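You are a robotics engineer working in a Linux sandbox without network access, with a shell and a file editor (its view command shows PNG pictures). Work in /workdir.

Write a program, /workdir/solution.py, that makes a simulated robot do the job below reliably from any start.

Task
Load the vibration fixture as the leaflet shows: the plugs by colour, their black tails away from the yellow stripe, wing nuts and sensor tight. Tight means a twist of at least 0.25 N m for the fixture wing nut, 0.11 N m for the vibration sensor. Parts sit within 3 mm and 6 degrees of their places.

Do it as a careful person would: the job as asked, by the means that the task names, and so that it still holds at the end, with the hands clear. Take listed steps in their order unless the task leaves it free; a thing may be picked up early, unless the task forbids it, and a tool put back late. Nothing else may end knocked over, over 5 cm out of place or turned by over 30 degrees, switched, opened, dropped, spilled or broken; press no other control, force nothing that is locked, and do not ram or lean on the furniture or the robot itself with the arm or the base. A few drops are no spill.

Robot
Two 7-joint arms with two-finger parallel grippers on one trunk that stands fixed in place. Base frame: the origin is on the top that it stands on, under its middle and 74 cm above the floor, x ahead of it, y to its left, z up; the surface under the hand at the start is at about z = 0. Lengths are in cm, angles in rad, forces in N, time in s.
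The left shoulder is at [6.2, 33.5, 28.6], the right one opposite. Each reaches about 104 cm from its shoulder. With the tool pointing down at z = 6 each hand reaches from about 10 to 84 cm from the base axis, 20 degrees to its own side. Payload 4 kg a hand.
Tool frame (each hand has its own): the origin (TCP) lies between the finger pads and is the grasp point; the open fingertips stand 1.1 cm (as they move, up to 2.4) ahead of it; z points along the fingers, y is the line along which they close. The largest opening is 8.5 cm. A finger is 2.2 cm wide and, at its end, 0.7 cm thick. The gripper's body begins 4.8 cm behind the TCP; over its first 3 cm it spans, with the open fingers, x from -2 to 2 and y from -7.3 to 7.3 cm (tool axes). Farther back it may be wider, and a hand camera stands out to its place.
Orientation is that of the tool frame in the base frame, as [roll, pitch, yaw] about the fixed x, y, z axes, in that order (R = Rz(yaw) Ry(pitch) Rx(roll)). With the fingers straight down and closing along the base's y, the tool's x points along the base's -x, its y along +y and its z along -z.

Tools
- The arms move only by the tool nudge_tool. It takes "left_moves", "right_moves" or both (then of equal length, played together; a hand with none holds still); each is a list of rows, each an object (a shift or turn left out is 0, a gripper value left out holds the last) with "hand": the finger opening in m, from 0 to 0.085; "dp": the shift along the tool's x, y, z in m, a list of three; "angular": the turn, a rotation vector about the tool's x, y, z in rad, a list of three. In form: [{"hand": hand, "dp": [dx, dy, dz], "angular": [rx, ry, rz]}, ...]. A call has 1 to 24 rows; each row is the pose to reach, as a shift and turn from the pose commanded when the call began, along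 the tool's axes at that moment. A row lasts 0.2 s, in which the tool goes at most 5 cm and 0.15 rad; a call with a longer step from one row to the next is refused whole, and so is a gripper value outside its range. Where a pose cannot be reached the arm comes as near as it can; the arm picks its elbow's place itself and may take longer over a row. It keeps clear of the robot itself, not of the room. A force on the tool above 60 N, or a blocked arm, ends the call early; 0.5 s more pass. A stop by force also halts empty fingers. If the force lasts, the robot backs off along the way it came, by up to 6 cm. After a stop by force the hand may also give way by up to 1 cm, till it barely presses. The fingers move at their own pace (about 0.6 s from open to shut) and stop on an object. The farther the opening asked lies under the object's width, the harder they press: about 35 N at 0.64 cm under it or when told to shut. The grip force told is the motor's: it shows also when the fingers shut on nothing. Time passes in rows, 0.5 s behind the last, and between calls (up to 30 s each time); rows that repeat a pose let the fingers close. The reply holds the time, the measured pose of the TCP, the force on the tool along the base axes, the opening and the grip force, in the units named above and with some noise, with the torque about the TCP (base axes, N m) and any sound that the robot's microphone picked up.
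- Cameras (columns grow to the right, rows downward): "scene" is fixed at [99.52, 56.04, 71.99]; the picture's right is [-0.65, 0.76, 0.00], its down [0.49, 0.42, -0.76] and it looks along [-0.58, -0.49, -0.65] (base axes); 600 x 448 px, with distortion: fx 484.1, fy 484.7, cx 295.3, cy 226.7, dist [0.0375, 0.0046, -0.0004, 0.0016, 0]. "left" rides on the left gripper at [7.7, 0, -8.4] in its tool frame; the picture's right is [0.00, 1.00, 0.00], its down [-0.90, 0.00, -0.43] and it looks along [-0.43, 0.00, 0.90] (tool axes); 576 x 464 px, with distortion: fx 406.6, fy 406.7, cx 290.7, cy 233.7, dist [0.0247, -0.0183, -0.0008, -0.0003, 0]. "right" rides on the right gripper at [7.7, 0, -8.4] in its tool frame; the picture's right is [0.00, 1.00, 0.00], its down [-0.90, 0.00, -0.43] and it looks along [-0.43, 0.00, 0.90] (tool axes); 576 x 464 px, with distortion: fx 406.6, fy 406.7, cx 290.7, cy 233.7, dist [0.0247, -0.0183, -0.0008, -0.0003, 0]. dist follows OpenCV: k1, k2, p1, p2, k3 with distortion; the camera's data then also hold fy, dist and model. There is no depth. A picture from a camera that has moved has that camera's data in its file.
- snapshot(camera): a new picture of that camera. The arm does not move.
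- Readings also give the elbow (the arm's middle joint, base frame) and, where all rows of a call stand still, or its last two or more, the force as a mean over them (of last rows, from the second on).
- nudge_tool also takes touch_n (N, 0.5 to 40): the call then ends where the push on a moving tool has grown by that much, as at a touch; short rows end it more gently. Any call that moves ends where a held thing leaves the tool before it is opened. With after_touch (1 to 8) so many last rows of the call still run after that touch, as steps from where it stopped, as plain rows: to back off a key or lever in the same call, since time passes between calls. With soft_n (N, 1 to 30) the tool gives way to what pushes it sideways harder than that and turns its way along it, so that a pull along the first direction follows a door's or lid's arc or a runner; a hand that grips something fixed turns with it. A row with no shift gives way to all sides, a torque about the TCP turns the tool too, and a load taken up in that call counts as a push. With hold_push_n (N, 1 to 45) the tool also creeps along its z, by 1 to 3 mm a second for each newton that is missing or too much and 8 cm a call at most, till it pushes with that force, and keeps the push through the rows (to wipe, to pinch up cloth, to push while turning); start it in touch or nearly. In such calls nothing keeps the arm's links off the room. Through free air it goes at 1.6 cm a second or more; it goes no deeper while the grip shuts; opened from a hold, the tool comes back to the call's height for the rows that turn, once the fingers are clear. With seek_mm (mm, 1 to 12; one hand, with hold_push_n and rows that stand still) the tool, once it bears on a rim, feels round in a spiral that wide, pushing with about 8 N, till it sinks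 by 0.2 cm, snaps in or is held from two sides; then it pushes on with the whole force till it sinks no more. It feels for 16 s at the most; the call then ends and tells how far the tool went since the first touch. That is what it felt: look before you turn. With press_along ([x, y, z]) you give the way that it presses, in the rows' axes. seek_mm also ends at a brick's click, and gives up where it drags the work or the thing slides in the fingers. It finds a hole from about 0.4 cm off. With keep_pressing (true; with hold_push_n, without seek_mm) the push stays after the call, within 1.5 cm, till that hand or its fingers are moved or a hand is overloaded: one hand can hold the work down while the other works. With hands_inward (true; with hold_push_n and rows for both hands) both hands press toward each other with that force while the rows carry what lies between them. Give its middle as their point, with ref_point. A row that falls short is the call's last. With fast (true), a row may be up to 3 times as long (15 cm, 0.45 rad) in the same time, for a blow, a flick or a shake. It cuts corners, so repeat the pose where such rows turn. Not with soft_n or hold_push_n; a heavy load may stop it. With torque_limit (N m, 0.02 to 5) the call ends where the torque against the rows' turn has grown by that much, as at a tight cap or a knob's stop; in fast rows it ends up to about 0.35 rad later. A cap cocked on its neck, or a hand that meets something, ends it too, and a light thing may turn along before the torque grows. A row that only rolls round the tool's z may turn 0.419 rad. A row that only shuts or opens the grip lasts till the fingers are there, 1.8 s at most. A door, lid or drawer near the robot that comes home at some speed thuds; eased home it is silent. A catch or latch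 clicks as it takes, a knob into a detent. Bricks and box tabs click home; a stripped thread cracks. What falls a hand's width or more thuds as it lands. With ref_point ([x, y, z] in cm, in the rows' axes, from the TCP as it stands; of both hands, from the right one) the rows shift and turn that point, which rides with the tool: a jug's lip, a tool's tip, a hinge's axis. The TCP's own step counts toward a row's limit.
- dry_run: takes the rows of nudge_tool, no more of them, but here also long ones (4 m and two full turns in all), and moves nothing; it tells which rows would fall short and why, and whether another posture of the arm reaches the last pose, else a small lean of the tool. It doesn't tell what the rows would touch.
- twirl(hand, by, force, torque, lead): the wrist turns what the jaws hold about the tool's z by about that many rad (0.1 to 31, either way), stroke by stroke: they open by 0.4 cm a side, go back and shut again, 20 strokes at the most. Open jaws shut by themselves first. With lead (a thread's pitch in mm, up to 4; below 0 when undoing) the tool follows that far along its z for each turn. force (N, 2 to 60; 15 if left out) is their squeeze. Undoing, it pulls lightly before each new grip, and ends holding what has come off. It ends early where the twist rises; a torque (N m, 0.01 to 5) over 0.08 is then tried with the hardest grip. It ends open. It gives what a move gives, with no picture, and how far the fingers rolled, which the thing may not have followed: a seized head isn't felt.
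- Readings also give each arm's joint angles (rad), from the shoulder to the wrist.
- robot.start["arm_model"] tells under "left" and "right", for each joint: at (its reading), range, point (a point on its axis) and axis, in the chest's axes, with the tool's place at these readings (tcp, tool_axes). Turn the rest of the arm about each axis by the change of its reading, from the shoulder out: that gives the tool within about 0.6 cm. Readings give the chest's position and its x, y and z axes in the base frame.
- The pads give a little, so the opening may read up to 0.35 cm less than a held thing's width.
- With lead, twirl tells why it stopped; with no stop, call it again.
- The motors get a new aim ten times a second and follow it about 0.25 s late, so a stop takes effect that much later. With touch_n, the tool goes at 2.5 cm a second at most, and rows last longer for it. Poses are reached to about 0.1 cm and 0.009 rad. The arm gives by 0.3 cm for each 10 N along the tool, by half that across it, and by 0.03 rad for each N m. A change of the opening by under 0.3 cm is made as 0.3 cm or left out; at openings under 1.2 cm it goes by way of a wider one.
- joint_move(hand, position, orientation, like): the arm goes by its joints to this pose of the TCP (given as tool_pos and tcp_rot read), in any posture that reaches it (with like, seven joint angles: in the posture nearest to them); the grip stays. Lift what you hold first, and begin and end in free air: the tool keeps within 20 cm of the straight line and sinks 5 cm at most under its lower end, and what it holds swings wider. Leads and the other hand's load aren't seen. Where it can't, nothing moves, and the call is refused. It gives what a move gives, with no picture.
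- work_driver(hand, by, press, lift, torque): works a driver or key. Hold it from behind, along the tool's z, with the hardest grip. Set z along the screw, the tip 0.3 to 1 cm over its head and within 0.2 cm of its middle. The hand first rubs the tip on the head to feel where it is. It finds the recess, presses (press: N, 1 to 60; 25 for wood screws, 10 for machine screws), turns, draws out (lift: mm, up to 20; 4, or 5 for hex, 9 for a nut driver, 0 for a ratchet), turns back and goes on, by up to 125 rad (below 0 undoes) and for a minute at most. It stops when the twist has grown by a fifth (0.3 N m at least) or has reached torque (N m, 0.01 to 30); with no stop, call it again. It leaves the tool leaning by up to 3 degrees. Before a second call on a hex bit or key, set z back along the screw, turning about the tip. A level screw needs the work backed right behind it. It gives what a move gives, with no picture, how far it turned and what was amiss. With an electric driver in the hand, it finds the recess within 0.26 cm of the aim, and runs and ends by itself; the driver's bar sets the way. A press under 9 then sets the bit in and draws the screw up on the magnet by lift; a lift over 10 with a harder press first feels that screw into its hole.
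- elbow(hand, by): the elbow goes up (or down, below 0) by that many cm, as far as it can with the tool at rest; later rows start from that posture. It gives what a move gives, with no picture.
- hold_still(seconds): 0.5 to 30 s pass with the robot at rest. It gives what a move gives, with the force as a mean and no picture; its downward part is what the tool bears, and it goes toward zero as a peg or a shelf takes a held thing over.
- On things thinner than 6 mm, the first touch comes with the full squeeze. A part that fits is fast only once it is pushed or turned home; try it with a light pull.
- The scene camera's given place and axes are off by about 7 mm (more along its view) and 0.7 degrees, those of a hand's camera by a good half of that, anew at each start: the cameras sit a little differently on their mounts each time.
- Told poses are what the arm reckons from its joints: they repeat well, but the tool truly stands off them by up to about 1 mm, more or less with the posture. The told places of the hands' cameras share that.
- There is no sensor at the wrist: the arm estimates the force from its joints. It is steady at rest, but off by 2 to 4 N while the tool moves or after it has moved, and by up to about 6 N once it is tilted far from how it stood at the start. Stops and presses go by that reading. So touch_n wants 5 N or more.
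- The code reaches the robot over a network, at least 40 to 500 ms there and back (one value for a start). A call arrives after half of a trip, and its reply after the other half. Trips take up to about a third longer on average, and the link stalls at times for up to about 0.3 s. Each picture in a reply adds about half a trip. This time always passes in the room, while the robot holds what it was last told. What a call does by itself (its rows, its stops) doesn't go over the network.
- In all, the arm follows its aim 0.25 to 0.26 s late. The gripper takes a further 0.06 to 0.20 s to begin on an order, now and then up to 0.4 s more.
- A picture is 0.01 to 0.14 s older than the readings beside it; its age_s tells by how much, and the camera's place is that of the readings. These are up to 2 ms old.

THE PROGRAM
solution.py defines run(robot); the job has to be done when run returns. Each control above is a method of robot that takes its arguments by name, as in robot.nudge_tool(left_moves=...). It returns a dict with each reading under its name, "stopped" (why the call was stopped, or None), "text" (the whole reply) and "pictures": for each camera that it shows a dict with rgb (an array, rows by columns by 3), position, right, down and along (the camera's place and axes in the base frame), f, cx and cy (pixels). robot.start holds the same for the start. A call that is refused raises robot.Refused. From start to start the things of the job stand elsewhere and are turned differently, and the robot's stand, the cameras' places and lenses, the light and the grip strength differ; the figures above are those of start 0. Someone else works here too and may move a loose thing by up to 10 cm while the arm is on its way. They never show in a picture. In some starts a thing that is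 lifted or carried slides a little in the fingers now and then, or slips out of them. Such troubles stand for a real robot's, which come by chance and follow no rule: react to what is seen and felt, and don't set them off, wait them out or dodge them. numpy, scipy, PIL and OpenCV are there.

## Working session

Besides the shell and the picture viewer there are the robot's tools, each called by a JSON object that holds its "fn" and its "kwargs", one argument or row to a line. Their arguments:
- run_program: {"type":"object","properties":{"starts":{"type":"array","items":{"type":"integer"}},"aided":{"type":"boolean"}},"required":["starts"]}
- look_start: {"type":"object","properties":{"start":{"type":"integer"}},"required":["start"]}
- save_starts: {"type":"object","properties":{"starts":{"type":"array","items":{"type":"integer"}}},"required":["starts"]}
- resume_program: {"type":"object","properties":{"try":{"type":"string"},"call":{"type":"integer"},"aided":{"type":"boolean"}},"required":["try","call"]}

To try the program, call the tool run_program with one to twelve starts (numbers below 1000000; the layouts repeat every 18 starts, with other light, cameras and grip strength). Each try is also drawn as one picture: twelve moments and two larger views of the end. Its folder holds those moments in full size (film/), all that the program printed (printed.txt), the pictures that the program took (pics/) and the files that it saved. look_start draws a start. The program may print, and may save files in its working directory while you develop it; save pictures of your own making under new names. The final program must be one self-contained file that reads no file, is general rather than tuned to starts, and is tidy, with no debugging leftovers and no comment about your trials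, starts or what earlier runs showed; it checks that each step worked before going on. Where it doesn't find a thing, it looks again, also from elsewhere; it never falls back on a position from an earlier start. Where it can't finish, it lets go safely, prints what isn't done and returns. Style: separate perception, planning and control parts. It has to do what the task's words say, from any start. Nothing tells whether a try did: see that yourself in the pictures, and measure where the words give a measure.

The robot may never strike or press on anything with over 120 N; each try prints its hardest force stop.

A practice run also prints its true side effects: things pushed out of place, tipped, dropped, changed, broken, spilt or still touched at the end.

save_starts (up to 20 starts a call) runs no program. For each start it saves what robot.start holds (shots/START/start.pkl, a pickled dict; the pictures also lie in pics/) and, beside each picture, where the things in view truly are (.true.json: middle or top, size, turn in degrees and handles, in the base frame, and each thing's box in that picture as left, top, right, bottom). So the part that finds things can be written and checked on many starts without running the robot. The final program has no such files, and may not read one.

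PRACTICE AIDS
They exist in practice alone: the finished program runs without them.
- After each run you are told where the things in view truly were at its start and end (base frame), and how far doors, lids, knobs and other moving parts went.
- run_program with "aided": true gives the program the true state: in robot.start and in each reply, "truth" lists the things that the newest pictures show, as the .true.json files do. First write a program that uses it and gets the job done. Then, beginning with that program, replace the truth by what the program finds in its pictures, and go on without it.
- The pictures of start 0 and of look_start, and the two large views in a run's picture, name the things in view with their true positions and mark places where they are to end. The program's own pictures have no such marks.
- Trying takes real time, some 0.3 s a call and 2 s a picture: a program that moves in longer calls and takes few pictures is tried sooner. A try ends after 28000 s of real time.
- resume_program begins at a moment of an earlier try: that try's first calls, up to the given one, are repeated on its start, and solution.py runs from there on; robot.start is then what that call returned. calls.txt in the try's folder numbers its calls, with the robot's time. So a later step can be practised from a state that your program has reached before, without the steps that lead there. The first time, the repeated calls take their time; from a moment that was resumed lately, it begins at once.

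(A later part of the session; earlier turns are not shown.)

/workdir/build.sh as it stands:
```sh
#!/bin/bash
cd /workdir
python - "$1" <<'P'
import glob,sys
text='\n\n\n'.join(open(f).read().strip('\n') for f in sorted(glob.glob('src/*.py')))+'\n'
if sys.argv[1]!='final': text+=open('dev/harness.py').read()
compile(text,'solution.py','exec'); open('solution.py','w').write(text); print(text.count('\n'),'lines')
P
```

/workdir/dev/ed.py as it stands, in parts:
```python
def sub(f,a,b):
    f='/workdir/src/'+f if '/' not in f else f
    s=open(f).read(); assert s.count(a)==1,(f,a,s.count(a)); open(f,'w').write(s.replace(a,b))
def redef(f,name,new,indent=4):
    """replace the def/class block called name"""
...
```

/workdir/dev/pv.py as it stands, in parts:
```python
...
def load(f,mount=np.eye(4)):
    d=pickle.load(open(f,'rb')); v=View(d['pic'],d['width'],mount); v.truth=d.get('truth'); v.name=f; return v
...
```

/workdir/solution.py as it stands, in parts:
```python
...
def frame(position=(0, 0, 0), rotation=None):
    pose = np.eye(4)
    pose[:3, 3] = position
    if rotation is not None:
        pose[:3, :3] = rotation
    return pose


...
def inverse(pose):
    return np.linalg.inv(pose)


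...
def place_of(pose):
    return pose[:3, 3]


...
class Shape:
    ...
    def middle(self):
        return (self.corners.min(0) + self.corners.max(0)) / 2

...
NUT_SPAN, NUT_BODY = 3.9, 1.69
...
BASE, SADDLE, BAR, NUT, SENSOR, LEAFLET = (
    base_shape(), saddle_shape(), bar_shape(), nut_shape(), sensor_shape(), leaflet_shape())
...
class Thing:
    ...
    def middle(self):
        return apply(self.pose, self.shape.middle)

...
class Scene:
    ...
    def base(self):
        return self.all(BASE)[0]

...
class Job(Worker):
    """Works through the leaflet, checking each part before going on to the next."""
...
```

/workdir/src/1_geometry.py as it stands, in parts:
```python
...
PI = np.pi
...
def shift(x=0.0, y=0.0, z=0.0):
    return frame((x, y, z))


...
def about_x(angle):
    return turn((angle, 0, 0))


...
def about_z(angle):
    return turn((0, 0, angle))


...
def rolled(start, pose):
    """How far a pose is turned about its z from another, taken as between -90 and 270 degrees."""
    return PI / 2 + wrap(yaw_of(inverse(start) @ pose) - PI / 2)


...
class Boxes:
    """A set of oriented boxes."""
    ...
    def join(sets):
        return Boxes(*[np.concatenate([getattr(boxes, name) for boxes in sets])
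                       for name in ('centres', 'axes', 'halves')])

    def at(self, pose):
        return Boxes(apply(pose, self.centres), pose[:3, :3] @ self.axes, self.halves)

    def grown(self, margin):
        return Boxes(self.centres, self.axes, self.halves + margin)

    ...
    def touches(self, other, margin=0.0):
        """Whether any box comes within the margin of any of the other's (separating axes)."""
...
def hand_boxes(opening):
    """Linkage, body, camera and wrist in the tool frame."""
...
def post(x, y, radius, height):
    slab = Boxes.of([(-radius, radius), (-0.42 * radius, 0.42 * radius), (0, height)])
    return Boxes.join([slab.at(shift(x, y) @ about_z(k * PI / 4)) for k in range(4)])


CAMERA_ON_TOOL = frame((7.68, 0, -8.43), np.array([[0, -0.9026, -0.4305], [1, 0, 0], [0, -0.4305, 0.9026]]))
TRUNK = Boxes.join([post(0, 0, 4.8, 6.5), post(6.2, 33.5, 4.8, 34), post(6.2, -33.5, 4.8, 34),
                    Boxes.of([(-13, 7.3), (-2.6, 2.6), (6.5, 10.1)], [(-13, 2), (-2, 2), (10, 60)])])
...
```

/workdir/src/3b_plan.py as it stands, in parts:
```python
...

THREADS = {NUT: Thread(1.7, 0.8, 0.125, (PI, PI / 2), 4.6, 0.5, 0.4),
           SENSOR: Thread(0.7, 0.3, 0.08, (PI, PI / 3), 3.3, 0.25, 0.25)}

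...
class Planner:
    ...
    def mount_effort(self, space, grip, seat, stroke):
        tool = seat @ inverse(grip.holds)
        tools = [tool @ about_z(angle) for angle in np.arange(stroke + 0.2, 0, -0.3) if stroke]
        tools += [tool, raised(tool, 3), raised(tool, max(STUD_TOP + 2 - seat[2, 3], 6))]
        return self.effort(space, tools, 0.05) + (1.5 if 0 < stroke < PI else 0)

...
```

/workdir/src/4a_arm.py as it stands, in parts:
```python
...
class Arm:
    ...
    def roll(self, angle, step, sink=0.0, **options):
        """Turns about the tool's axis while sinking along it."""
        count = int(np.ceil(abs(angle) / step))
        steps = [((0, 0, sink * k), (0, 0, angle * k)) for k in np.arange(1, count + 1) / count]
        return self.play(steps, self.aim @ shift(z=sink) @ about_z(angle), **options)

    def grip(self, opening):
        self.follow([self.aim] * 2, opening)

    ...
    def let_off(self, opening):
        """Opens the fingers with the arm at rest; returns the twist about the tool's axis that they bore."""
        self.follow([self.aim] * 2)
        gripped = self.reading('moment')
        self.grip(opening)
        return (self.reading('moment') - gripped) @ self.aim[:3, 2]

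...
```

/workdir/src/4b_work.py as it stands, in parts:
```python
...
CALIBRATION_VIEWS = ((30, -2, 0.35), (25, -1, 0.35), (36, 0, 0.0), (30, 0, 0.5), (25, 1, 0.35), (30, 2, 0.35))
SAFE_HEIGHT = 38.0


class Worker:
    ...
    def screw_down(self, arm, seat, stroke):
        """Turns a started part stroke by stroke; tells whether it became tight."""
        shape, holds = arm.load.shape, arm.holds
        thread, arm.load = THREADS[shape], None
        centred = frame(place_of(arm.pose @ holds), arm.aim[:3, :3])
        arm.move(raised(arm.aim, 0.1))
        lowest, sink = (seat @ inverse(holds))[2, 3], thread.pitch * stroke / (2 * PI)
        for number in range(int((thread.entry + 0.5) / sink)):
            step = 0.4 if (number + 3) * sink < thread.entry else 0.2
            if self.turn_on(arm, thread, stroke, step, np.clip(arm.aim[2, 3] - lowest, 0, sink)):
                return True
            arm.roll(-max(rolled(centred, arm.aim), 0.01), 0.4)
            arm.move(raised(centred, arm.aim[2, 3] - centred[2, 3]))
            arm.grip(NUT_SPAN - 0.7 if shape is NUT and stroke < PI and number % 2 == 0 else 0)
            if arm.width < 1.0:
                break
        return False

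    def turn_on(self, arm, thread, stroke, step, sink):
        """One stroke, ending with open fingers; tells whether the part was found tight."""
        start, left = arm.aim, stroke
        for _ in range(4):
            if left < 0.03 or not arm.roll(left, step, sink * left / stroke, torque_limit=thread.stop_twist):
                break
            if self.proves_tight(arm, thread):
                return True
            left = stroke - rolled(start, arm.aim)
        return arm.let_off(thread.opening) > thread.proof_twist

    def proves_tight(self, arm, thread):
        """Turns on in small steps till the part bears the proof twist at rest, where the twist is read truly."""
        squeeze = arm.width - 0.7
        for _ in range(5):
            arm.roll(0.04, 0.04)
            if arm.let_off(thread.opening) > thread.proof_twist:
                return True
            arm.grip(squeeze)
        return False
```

```bash
cd /workdir && sed -n 355,377p src/1_geometry.py; cat > /tmp/gap.py <<'P'
exec(open('/workdir/final_v1.py').read())
for name,rollv in (('first',PI-0.422),('later',PI-0.48),('last',PI-0.504),('full',PI-0.2)):
    tool=shift(15.39,-20.68,13.14)@about_z(np.arctan2(0.64,0.77))@about_x(PI)@about_z(rollv)
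    hb=hand_boxes(1.69).at(tool).grown(0.25)
    print(name,next(round(m,2) for m in np.arange(0,6,0.05) if hb.touches(TRUNK,m)))
P
python /tmp/gap.py; for r in 026_start14 028_start6 028_start9 028_start16 030_start15; do grep -v "row [0-9]" runs/$r/log.txt | grep -E "^ *\. " | grep -E "e \[[^]]*\] \[[^]]*[0-9]{3}\.0[^]]*\]|e \[[^]]*[1-9][0-9]*\.[0-9]+[^]]*\] \[" | head -2 | sed 's/F \[.*Mz//; s/^ *//' | cut -c1-190; done
```

```text
    return np.sqrt(32.6 - (opening / 2 - 0.49) ** 2) - 3.27


def finger_boxes(opening):
    tip, half = fingertip(opening), opening / 2
    return Boxes.of(*[[(-1.1, 1.1), (side * half, side * (half + thickness)), (tip - 3.7, tip - back)]
                      for side in (-1, 1) for thickness, back in ((0.7, 0.0), (1.3, 0.6))])


def hand_boxes(opening):
    """Linkage, body, camera and wrist in the tool frame."""
    tip, links, knuckles = fingertip(opening), opening / 2 + 3.2, max(6.3, opening / 2 + 3.1)
    return Boxes.of([(-1.4, 1.4), (-links, links), (tip - 5.5, tip - 3.5)],
                    [(-2, 2), (-knuckles, knuckles), (-9.8, tip - 5.5)],
                    [(-5.4, 3.7), (-3.7, 3.7), (-13, -8.2)], [(3.7, 10), (-2.3, 2.3), (-13, -8.1)],
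                    [(-4.6, 8.1), (-4.6, 4.6), (-17.3, -13)], [(-4.6, 4.6), (-4.6, 4.6), (-36, -17.3)])


def post(x, y, radius, height):
    slab = Boxes.of([(-radius, radius), (-0.42 * radius, 0.42 * radius), (0, height)])
    return Boxes.join([slab.at(shift(x, y) @ about_z(k * PI / 4)) for k in range(4)])


first 0.25
later 0.35
last 0.4
full 0.5
. 1064.7 nudge r 6  [20.01, -6.54, 11.85] w 1.8  0.21 q [1.6, 0.9, -0.4]  e [0.06, 0.1, 1.5] [5.0, 1.0, -7.0]
. 1073.3 nudge r 5 {'touch_n': 5.0} [20.08, -6.75, 10.61] w 1.77  0.09 q [1.6, 0.9, -0.5]  e [0.5, -0.21, 1.71] [14.0, 0.0, -22.0]
. 329.8 nudge l 10  [57.85, 12.19, 14.43] w 5.63  0.15 q [-2.5, -0.7, 1.7] INJECTED: the held thing left the tool e [12.21, -5.75, -1.31] [100.0, 3.0, 599.0]
. 373.8 nudge l 21  [64.32, 11.85, 14.06] w 5.68  0.11 q [-2.5, -0.6, 0.6] INJECTED: the held thing left the tool e [-0.01, -0.01, -1.42] [3.0, -2.0, 0.0]
. 230.5 nudge l 4  [70.0, 30.31, 10.82] w 5.66  0.08 q [0.2, -0.2, -0.3] INJECTED: the held thing left the tool e [0.02, 0.05, -3.79] [2.0, -1.0, 1.0]
. 1198.8 nudge l 15  [44.56, -9.02, 6.37] w 2.77  -0.06 q [0.9, 0.1, -0.3] INJECTED: the held thing left the tool e [-2.63, 0.01, -0.4] [799.0, 12.0, -731.0]
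. 222.1 nudge r 11  [40.03, 14.3, 12.54] w 2.83  -0.03 q [-0.9, 0.8, 1.4] INJECTED: the held thing left the tool e [-1.86, -0.74, 3.73] [-3.0, 4.0, -132.0]
. 349.1 nudge l 3  [38.65, 17.65, 12.93] w 5.67  -0.09 q [0.1, 0.2, -2.0] INJECTED: the held thing left the tool e [-0.0, 0.0, 6.0] [2.0, 1.0, 3.0]
. 298.6 nudge l 15 h3.0  [36.78, 3.08, 22.02] w 3.04  0.14 q [1.6, 0.9, 0.3]  e [-3.48, 28.33, 10.98] [-4.0, -2.0, 1463.0]
. 299.4 nudge l 11 h3.0  [36.85, 3.02, 22.03] w 3.04  0.12 q [1.6, 0.9, 0.3]  e [-3.41, 28.27, 10.99] [-3.0, -4.0, 1463.0]
```

```bash
cd /workdir && python - <<'P'
exec(open('dev/ed.py').read())
redef('4b_work.py','turn_on','''
    def turn_on(self, arm, thread, stroke, step, sink):
        """One stroke, ending with open fingers; at each sign of twist it tries whether the part is tight."""
        start, squeeze, left = arm.aim, arm.width - 0.7, stroke
        for attempt in range(4):
            if attempt:
                arm.grip(squeeze)
            stopped = 'torque' in (arm.roll(left, step, sink * left / stroke, torque_limit=thread.stop_twist) or '')
            twisted = arm.let_off(thread.opening) > FAINT_TWIST
            if (stopped or twisted) and self.proves_tight(arm, thread, squeeze):
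                return True
            left = stroke - rolled(start, arm.aim)
            if not stopped or left < 0.03:
                break
        return False
''')
redef('4b_work.py','proves_tight','''
    def proves_tight(self, arm, thread, squeeze):
        """Turns on in small steps till the part bears the proof twist twice running, or is felt to turn freely."""
        before = None
        for _ in range(7):
            arm.grip(squeeze)
            arm.roll(0.04, 0.04)
            twist = arm.let_off(thread.opening)
            if before is not None and min(before, twist) > thread.proof_twist:
                return True
            if before is not None and max(before, twist) < FAINT_TWIST:
                break
            before = twist
        return False
''')
sub('4b_work.py',"SAFE_HEIGHT = 38.0\n","SAFE_HEIGHT = 38.0\nFAINT_TWIST = 0.1\n")
sub('1_geometry.py',"post(6.2, 33.5, 4.8, 34), post(6.2, -33.5, 4.8, 34),","post(6.2, 33.5, 5.8, 34), post(6.2, -33.5, 5.8, 34),")
sub('1_geometry.py',"TRUNK = Boxes.join(","# The robot's stand, with the room that the arms keep around each other's posts.\nTRUNK = Boxes.join(")
P
awk 'length>120' src/*.py; ./build.sh dev; sed -n 1,25p dev/plan2.py | cut -c1-160; (time python dev/plan2.py 0 1 2 3 4 5 6 7 8 > /tmp/p1.txt 2>&1 &  python dev/plan2.py 9 10 11 12 13 14 15 16 17 > /tmp/p2.txt 2>&1; wait) 2>&1 | grep real; wc -l /tmp/p1.txt /tmp/p2.txt; tail -3 /tmp/p1.txt | cut -c1-200
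```

```text
2501 lines
__name__='x'
exec(open('/workdir/dev/plan1.py').read())
for k in map(int,sys.argv[1:]):
    r=fake(k); j=Job(r); T=true_things(truth_of(k)); sc=j.scene; sc.things=T; t0=time.time()
    rng=np.random.default_rng(k)
    P=sc.ground.points; lf=sc.all(LEAFLET)[0]
    m=(P[...,0]>3)&(P[...,0]<88)&(P[...,1]<40)&(P[...,1]>(-58 if abs(lf.middle[0])>55 and k in(11,14,15) else -38)); loc=apply(inverse(lf.pose),P)
    sc.ground.mat[:]=m&~((abs(loc[...,0])<24)&(loc[...,1]>0))
    for a in j.arms: a.aim=j.rest_pose(a)
    line=f'{k}:'
    for step in j.steps:
        j.current=None
        for n in range(12):
            tasks=[t for t in step if t.part is None]
            if not tasks: break
            try: task,tr=j.next_transfer(tasks)
            except TypeError as e: line+=f' FAIL({tasks[0].name})'; t=[t for t in sc.all(tasks[0].shape) if not t.mounted][0]; t.pose=j.seats(tasks[0])[0]; t.mo
            j.current=th=tr.thing
            for a in j.arms: a.aim=j.rest_pose(a)
            tr.arm.aim=raised(tr.place,8)
            line+=f" {task.name.split()[-1][:3]}{tr.arm.side[0].upper()}{'' if not tr.outcome else '>'+tr.outcome.rest[:2]}{'q'*(0<tr.stroke<3)}{'ROUGH'*tr.grip
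            if tr.outcome: th.pose,th.rest=tr.outcome.pose,tr.outcome.rest
            else: th.pose=j.seats(task)[0] if th.shape is SADDLE else tr.goal; th.mounted=True; task.part=th
    print(line,f'{time.time()-t0:.0f}s',flush=True)
real	1m36.019s
   9 /tmp/p1.txt
   9 /tmp/p2.txt
  18 total
6: sadL:2 pluR:2 pluR:2 pluL:2 sadL:2 pluL:2 pluR:2 pluL:2 barL:2 nutL>up:3 nutL:2 nutL>le:8 nutL>up:3 nutL:2 senL>le:6 senL>up:3 senL:2 11s
7: sadL:2 pluR:2 pluL:2 pluR:2 sadL:1 pluR>le:8 pluL:2 pluL:2 pluR:3 barR:3 nutL>up:3 nutR:2 nutL>le:8 nutR>up:4 nutR:2 senL>le:7 senR>up:5 senL:2 14s
8: sadL:2 pluL:2 pluR:2 pluR:2 sadL:1 pluL:3 pluR:2 pluR:2 barR:3 nutL>up:3 nutL:3 nutL>up:3 nutL:2 senL>up:3 senL:2 7s
```

```bash
cd /workdir && cat /tmp/p1.txt /tmp/p2.txt | grep -n "FAIL\|ROUGH\|q:" | cut -c1-220; echo ---; cat /tmp/p1.txt /tmp/p2.txt | grep -oE "^[0-9]+:|[a-zA-Z>]+:([5-9]|1[0-9])" | tr '\n' ' ' | sed 's/ \([0-9]*:\) /\n\1 /g' | cut -c1-140; grep -n -B3 -A6 "^OVER" dev/harness.py | head -5
```

```text
12:11: sadL:3 pluL:2 pluL:3 pluR:4 sadR:3 pluR:3 pluR:3 pluL>le:6 pluL:2 barL:3 nutL:2 nutR>up:3 nutLq:4 senR>up:5 senL:2 10s
---
0: pluL>le:6
1: senL>le:6
2: nutR>up:5 nutL>up:7
3: senL>le:6
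4: sadR>le:6 nutR>up:5 nutL>le:8 senL>le:6
5: 6: nutL>le:8 senL>le:6
7: pluR>le:8 nutL>le:8 senL>le:7 senR>up:5
8: 9: barR>le:7 nutL>le:7 nutL>le:8 senL>le:6
10: nutL>up:5 senL>le:7
11: pluL>le:6 senR>up:5
12: 13: sadL>le:7 sadL>le:7 senL>le:6
14: pluL:5 senL>le:6
15: sadL>le:5
16: 17: nutR>le:7 
60-    pickle.dump(_meta, open('meta.pkl', 'wb')); return v
61-Arm.look = _look2
62-DROP = 0.0
63:OVER = {}
64-_sight = Worker.sight
```

```bash
cd /workdir && python - <<'P'
exec(open('dev/ed.py').read())
sub('3b_plan.py',"(PI, PI / 2), 4.6","(PI, 5 * PI / 6, PI / 2), 4.6")
sub('3b_plan.py',"(PI, PI / 3), 3.3","(PI, 2 * PI / 3, PI / 3), 3.3")
sub('3b_plan.py',"(1.5 if 0 < stroke < PI else 0)","(1.5 * (PI - stroke) if stroke else 0)")
sub('4b_work.py',"arm.grip(NUT_SPAN - 0.7 if shape is NUT and stroke < PI and number % 2 == 0 else 0)","arm.grip(0)")
sub('4b_work.py',"step = 0.4 if (number + 3) * sink < thread.entry else 0.2","step = 0.4 if (number + 1) * sink < 0.75 * thread.entry else 0.2")
sub('4b_work.py','''        shape, holds = arm.load.shape, arm.holds
        thread, arm.load = THREADS[shape], None
        centred = frame(place_of(arm.pose @ holds), arm.aim[:3, :3])
''','''        thread, arm.load = THREADS[arm.load.shape], None
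        centred = frame(place_of(arm.pose @ arm.holds), arm.aim[:3, :3])
''')
sub('4b_work.py',"(seat @ inverse(holds))[2, 3]","(seat @ inverse(arm.holds))[2, 3]")
sub('4b_work.py',"start, squeeze, left = arm.aim, arm.width - 0.7, stroke","start, left = arm.aim, stroke")
sub('4b_work.py',"            if attempt:\n                arm.grip(squeeze)","            if attempt:\n                arm.grip(0)")
sub('4b_work.py',"self.proves_tight(arm, thread, squeeze)","self.proves_tight(arm, thread)")
sub('4b_work.py',"def proves_tight(self, arm, thread, squeeze)","def proves_tight(self, arm, thread)")
sub('4b_work.py',"            arm.grip(squeeze)\n","            arm.grip(0)\n")
P
sed -n '/def screw_down/,$p' src/4b_work.py; ./build.sh dev; python dev/plan2.py 11 | cut -c1-200
cat >> solution.py <<'E'


_run2 = run
def run(robot):
    k = int(abs(robot.start['left_tool_pos'][0]) * 100 + abs(robot.start['right_tool_pos'][1]) * 100) % 1
    _do = Job.get_bearings
    def bearings(self):
        _do(self)
        if self.scene.base.middle[1] > -10:
            THREADS[NUT].strokes, THREADS[SENSOR].strokes = (PI / 2,), (PI / 3,)
    Job.get_bearings = bearings
    _run2(robot)
E
```

```text
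    def screw_down(self, arm, seat, stroke):
        """Turns a started part stroke by stroke; tells whether it became tight."""
        thread, arm.load = THREADS[arm.load.shape], None
        centred = frame(place_of(arm.pose @ arm.holds), arm.aim[:3, :3])
        arm.move(raised(arm.aim, 0.1))
        lowest, sink = (seat @ inverse(arm.holds))[2, 3], thread.pitch * stroke / (2 * PI)
        for number in range(int((thread.entry + 0.5) / sink)):
            step = 0.4 if (number + 1) * sink < 0.75 * thread.entry else 0.2
            if self.turn_on(arm, thread, stroke, step, np.clip(arm.aim[2, 3] - lowest, 0, sink)):
                return True
            arm.roll(-max(rolled(centred, arm.aim), 0.01), 0.4)
            arm.move(raised(centred, arm.aim[2, 3] - centred[2, 3]))
            arm.grip(0)
            if arm.width < 1.0:
                break
        return False

    def turn_on(self, arm, thread, stroke, step, sink):
        """One stroke, ending with open fingers; at each sign of twist it tries whether the part is tight."""
        start, left = arm.aim, stroke
        for attempt in range(4):
            if attempt:
                arm.grip(0)
            stopped = 'torque' in (arm.roll(left, step, sink * left / stroke, torque_limit=thread.stop_twist) or '')
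            twisted = arm.let_off(thread.opening) > FAINT_TWIST
            if (stopped or twisted) and self.proves_tight(arm, thread):
                return True
            left = stroke - rolled(start, arm.aim)
            if not stopped or left < 0.03:
                break
        return False

    def proves_tight(self, arm, thread):
        """Turns on in small steps till the part bears the proof twist twice running, or is felt to turn freely."""
        before = None
        for _ in range(7):
            arm.grip(0)
            arm.roll(0.04, 0.04)
            twist = arm.let_off(thread.opening)
            if before is not None and min(before, twist) > thread.proof_twist:
                return True
            if before is not None and max(before, twist) < FAINT_TWIST:
                break
            before = twist
        return False


2500 lines
11: sadL:3 pluL:2 pluL:3 pluR:4 sadR:3 pluR:3 pluR:3 pluL>le:6 pluL:2 barL:3 nutL:2 nutR>up:3 nutLq:4 senR>up:5 senL:2 12s
```

{"fn": "run_program", "kwargs": {
  "starts": [1019,1004,1008],
  "aided": true
}}

```text
start 1019: the program ran to its end; ended at 1158 s after 598 calls; force stops 0; side effects: none; picture: runs/041_start1019/film.png
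truly, at the start (base frame, cm): fixture base middle [22.2, -15.1, 5.7], turned -141.0 degrees; plug saddle middle [14.0, 9.8, 1.8], turned 120.0 degrees; blue field plug middle [25.6, -30.1, 1.4], turned 82.0 degrees; orange field plug middle [31.9, -38.3, 1.4], turned 18.0 degrees; grey field plug middle [27.0, -54.1, 1.4], turned 32.0 degrees; plug saddle middle [27.3, 9.4, 1.8], turned -90.0 degrees; grey field plug middle [45.7, -42.0, 1.4], turned -110.0 degrees; blue field plug middle [36.8, -50.1, 1.4], turned -113.0 degrees; orange field plug middle [45.4, -33.8, 1.4], turned 107.0 degrees; clamp bar middle [49.5, 13.8, 1.0], turned -158.0 degrees; fixture wing nut middle [48.9, 0.0, 0.9], turned 6.0 degrees; fixture wing nut middle [45.0, -15.5, 1.0], turned -122.0 degrees; vibration sensor middle [45.0, -25.8, 0.9], turned 31.0 degrees; leaflet middle [62.0, -25.5, 13.3], turned -89.0 degrees
truly, at the end (base frame, cm): fixture base middle [22.2, -15.1, 5.7], turned -141.0 degrees; plug saddle middle [22.2, -15.0, 6.8], turned 39.0 degrees; blue field plug middle [26.5, -13.0, 3.6], turned -141.0 degrees; orange field plug middle [19.4, -18.9, 7.2], turned -140.0 degrees; grey field plug middle [26.5, -13.1, 7.2], turned -141.0 degrees; plug saddle middle [22.2, -15.0, 3.2], turned 39.0 degrees; grey field plug middle [19.4, -18.9, 3.6], turned -141.0 degrees; blue field plug middle [23.0, -16.0, 7.2], turned -140.0 degrees; orange field plug middle [23.0, -16.0, 3.6], turned -141.0 degrees; clamp bar middle [22.2, -15.1, 9.6], turned 39.0 degrees; fixture wing nut middle [15.4, -20.7, 10.9], turned 45.0 degrees; fixture wing nut middle [29.0, -9.5, 10.9], turned 154.0 degrees; vibration sensor middle [22.2, -15.1, 11.4], turned 99.0 degrees; unpolished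 connector middle [30.9, 46.5, 4.4], turned -90.0 degrees; unpolished connector middle [26.1, 46.5, 4.4], turned -90.0 degrees; unpolished connector middle [30.9, 43.5, 4.4], turned -90.0 degrees

start 1004: the program ran to its end; ended at 1531 s after 924 calls; force stops 0; side effects: none; picture: runs/041_start1004/film.png
truly, at the start (base frame, cm): fixture base middle [19.6, -3.4, 5.7], turned 174.0 degrees; plug saddle middle [23.8, 15.5, 1.8], turned 94.0 degrees; blue field plug middle [12.0, -22.4, 1.4], turned 57.0 degrees; orange field plug middle [26.4, -30.3, 1.4], turned -71.0 degrees; grey field plug middle [19.8, -41.0, 1.4], turned -171.0 degrees; plug saddle middle [33.1, 21.9, 1.8], turned -89.0 degrees; grey field plug middle [42.2, -27.1, 1.4], turned -110.0 degrees; blue field plug middle [32.0, -39.9, 1.4], turned -108.0 degrees; orange field plug middle [28.5, -16.4, 1.4], turned 33.0 degrees; clamp bar middle [48.3, 22.3, 1.0], turned 39.0 degrees; fixture wing nut middle [39.1, -3.4, 0.9], turned 88.0 degrees; fixture wing nut middle [44.5, -3.3, 1.0], turned -115.0 degrees; vibration sensor middle [40.3, -14.2, 0.9], turned -107.0 degrees; leaflet middle [59.6, -14.7, 13.3], turned -90.0 degrees; patch chart middle [85.1, -13.0, 13.3], turned 90.0 degrees
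truly, at the end (base frame, cm): fixture base middle [19.6, -3.3, 5.7], turned 174.0 degrees; plug saddle middle [19.7, -3.3, 6.8], turned 174.0 degrees; blue field plug middle [19.6, -4.5, 7.2], turned 173.0 degrees; orange field plug middle [19.4, -4.5, 3.6], turned 174.0 degrees; grey field plug middle [24.1, -5.0, 7.2], turned 174.0 degrees; plug saddle middle [19.6, -3.2, 3.2], turned -6.0 degrees; grey field plug middle [14.9, -4.0, 3.6], turned 174.0 degrees; blue field plug middle [24.0, -5.0, 3.6], turned 174.0 degrees; orange field plug middle [14.9, -4.0, 7.2], turned 174.0 degrees; clamp bar middle [19.7, -3.3, 9.6], turned 174.0 degrees; fixture wing nut middle [28.3, -4.3, 10.9], turned 140.0 degrees; fixture wing nut middle [10.9, -2.4, 10.9], turned 129.0 degrees; vibration sensor middle [19.7, -3.3, 11.4], turned -37.0 degrees

start 1008: the program ran to its end; ended at 1393 s after 960 calls; force stops 0; side effects: none; picture: runs/041_start1008/film.png
truly, at the start (base frame, cm): fixture base middle [44.9, 12.6, 5.7], turned 3.0 degrees; plug saddle middle [68.0, 8.4, 1.8], turned -174.0 degrees; blue field plug middle [24.4, 7.6, 1.4], turned -169.0 degrees; orange field plug middle [17.7, 7.7, 1.4], turned 173.0 degrees; grey field plug middle [5.1, 10.7, 1.4], turned -65.0 degrees; plug saddle middle [65.0, 28.5, 1.8], turned 10.0 degrees; grey field plug middle [20.1, -6.2, 1.4], turned 179.0 degrees; blue field plug middle [9.8, -2.2, 1.4], turned 7.0 degrees; orange field plug middle [27.6, -6.8, 1.4], turned -169.0 degrees; clamp bar middle [66.5, -9.2, 1.0], turned -9.0 degrees; fixture wing nut middle [41.5, 2.2, 0.9], turned 146.0 degrees; fixture wing nut middle [48.3, -6.2, 0.9], turned -21.0 degrees; vibration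 sensor middle [33.2, -4.1, 0.9], turned -84.0 degrees; leaflet middle [50.8, -26.5, 13.3], turned 180.0 degrees
truly, at the end (base frame, cm): fixture base middle [44.9, 12.6, 5.7], turned 3.0 degrees; plug saddle middle [45.0, 12.6, 6.8], turned -177.0 degrees; blue field plug middle [40.3, 13.6, 3.6], turned 2.0 degrees; orange field plug middle [49.6, 14.1, 7.2], turned 3.0 degrees; grey field plug middle [40.3, 13.6, 7.2], turned 3.0 degrees; plug saddle middle [45.0, 12.6, 3.2], turned 3.0 degrees; grey field plug middle [49.6, 14.0, 3.6], turned 2.0 degrees; blue field plug middle [44.9, 13.8, 7.2], turned 3.0 degrees; orange field plug middle [44.9, 13.8, 3.6], turned 3.0 degrees; clamp bar middle [44.9, 12.6, 9.6], turned -177.0 degrees; fixture wing nut middle [53.7, 13.0, 10.9], turned 148.0 degrees; fixture wing nut middle [36.1, 12.2, 10.9], turned -112.0 degrees; vibration sensor middle [44.9, 12.6, 11.4], turned 3.0 degrees; patch chart middle [37.0, -50.1, 13.3], turned 0.0 degrees
Looking for it: the wing nut slipped out of the fingers.
```

```bash
cd /workdir; for r in 1019 1004 1008; do echo "== $r"; grep "screw_down\|=> let_off\|proves\|END" runs/041_start$r/log.txt | sed 's/^ *//; s/=> let_off //; s/=> proves_tight /]/; s/^proves_tight.*/[/; s/=> screw_down /S/' | tr '\n' ' ' | sed 's/screw_down/\n&/g; s/ 0\./ ./g; s/-0\./-./g' | cut -c1-560; echo; done
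```

```text
== 1019

screw_down left [28.92, -9.49, 9.82] 3.14 -.06 -.00 .21 [ .01 .08 ]False -.02 -.14 .02 -.06 -.10 .02 -.01 .07 .09 .07 [ .14 .31 .36 .46 .62 ]True STrue 
screw_down left [15.28, -20.65, 9.82] 2.62 .04 .08 .05 .06 .04 .07 .03 .04 .02 -.02 -.05 .06 .08 [ .43 .42 ]True STrue 
screw_down left [22.06, -15.08, 9.82] 3.14 -.04 .06 .11 [ .01 -.05 ]False .04 -.00 .17 [ .37 .68 ]True STrue END sim 1157.8 real 1700 cpu 107 undone [] 

== 1004

screw_down right [28.34, -4.24, 9.82] 1.57 .11 [ .01 .01 ]False -.01 .05 -.00 -.04 -.06 -.01 .03 .04 .04 .11 [ .13 .16 -.00 .07 ]False .10 .04 .03 .02 -.15 .13 [ .11 .12 -.09 .02 ]False .03 -.11 .06 -.03 .15 [ -.03 .06 ]False .04 .08 [ .24 .44 .48 ]True STrue 
screw_down left [10.86, -2.45, 9.82] 1.57 .03 .07 .01 .12 [ .10 .01 .03 ]False .07 .07 .12 [ -.02 .04 ]False .05 .03 .02 -.02 -.01 .03 -.01 -.01 .03 .01 .03 -.14 .15 [ .01 .04 ]False -.03 .03 -.11 .03 .05 [ .13 .39 .41 .35 .42 .37 .68 ]False -.07 [ .03 .40 .31 .60 .62 ]True STrue 
screw_down left [19.56, -3.21, 9.82] 1.05 .09 -.08 -.03 -.02 -.16 -.05 .11 [ -.08 .06 ]False -.04 -.02 -.01 -.01 -.01 .04 .11 [ .00 .01 ]False .00 .00 -.02 .10 [ .44 .66 ]True STrue END sim 1530.5 real 2318 cpu 120 undone [] 

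== 1008

screw_down left [36.16, 12.17, 9.82] 1.57 .02 .04 -.04 .12 [ .02 .03 ]False -.03 .10 [ .17 .03 .03 ]False -.01 -.01 .02 .01 -.00 -.04 -.05 -.06 -.16 -.02 .04 .01 -.08 -.02 -.04 -.03 -.09 .13 [ .25 .35 .30 .28 .35 .57 .69 ]True STrue 
screw_down left [53.76, 13.04, 9.82] 1.57 .43 [ -.15 .02 ]False .12 [ -.02 -.04 ]False .18 [ .02 .08 ]False -.04 -.12 -.06 -.05 .01 .10 [ .03 .04 ]False -.03 -.01 .22 [ .02 .02 ]False .03 .07 -.05 -.05 -.02 .30 [ .02 .04 ]False -.17 -.03 .04 -.02 -.03 -.04 .13 [ .31 .55 .50 ]True STrue 
screw_down left [44.9, 12.6, 9.82] 1.05 -.11 -.02 [ .00 .01 ]False -.02 -.02 -.02 -.00 -.02 -.11 -.02 -.02 -.01 -.01 -.03 -.02 -.02 -.03 -.02 .04 .07 [ .38 .36 ]True STrue END sim 1392.7 real 2178 cpu 139 undone [] 
```

```bash
cd /workdir && ./build.sh final && cp solution.py final_v2.py && awk 'length>120' solution.py; python -m pyflakes solution.py 2>&1 | head; grep -n -i "harness\|truth\|open(\|pickle\|debug\|trial \|start [0-9]" solution.py | head; python - <<'P'
import ast,re
s=open('/workdir/solution.py').read(); t=ast.parse(s)
names=[n.name for n in ast.walk(t) if isinstance(n,(ast.FunctionDef,ast.ClassDef))]+[x.id for n in t.body if isinstance(n,ast.Assign) for tg in n.targets for x in ast.walk(tg) if isinstance(x,ast.Name)]
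print('unused:',[n for n in set(names) if len(re.findall(r'\b'+n+r'\b',s))<2])
P
```

```text
2382 lines
python3.13: No module named pyflakes
758:    """Search for a shape that may lie in any way: many trial poses climb toward what the pictures show."""
781:        """The gains of each trial pose, summed over the area that it takes up in the pictures."""
788:        """Trial poses that each put one of the shape's points where its paint seems to be."""
1524:            yield [floor for floor in floors if self.is_open(thing.shape, floor @ resting, boxes)]
1526:    def is_open(self, shape, pose, obstacles):
unused: ['run']
```

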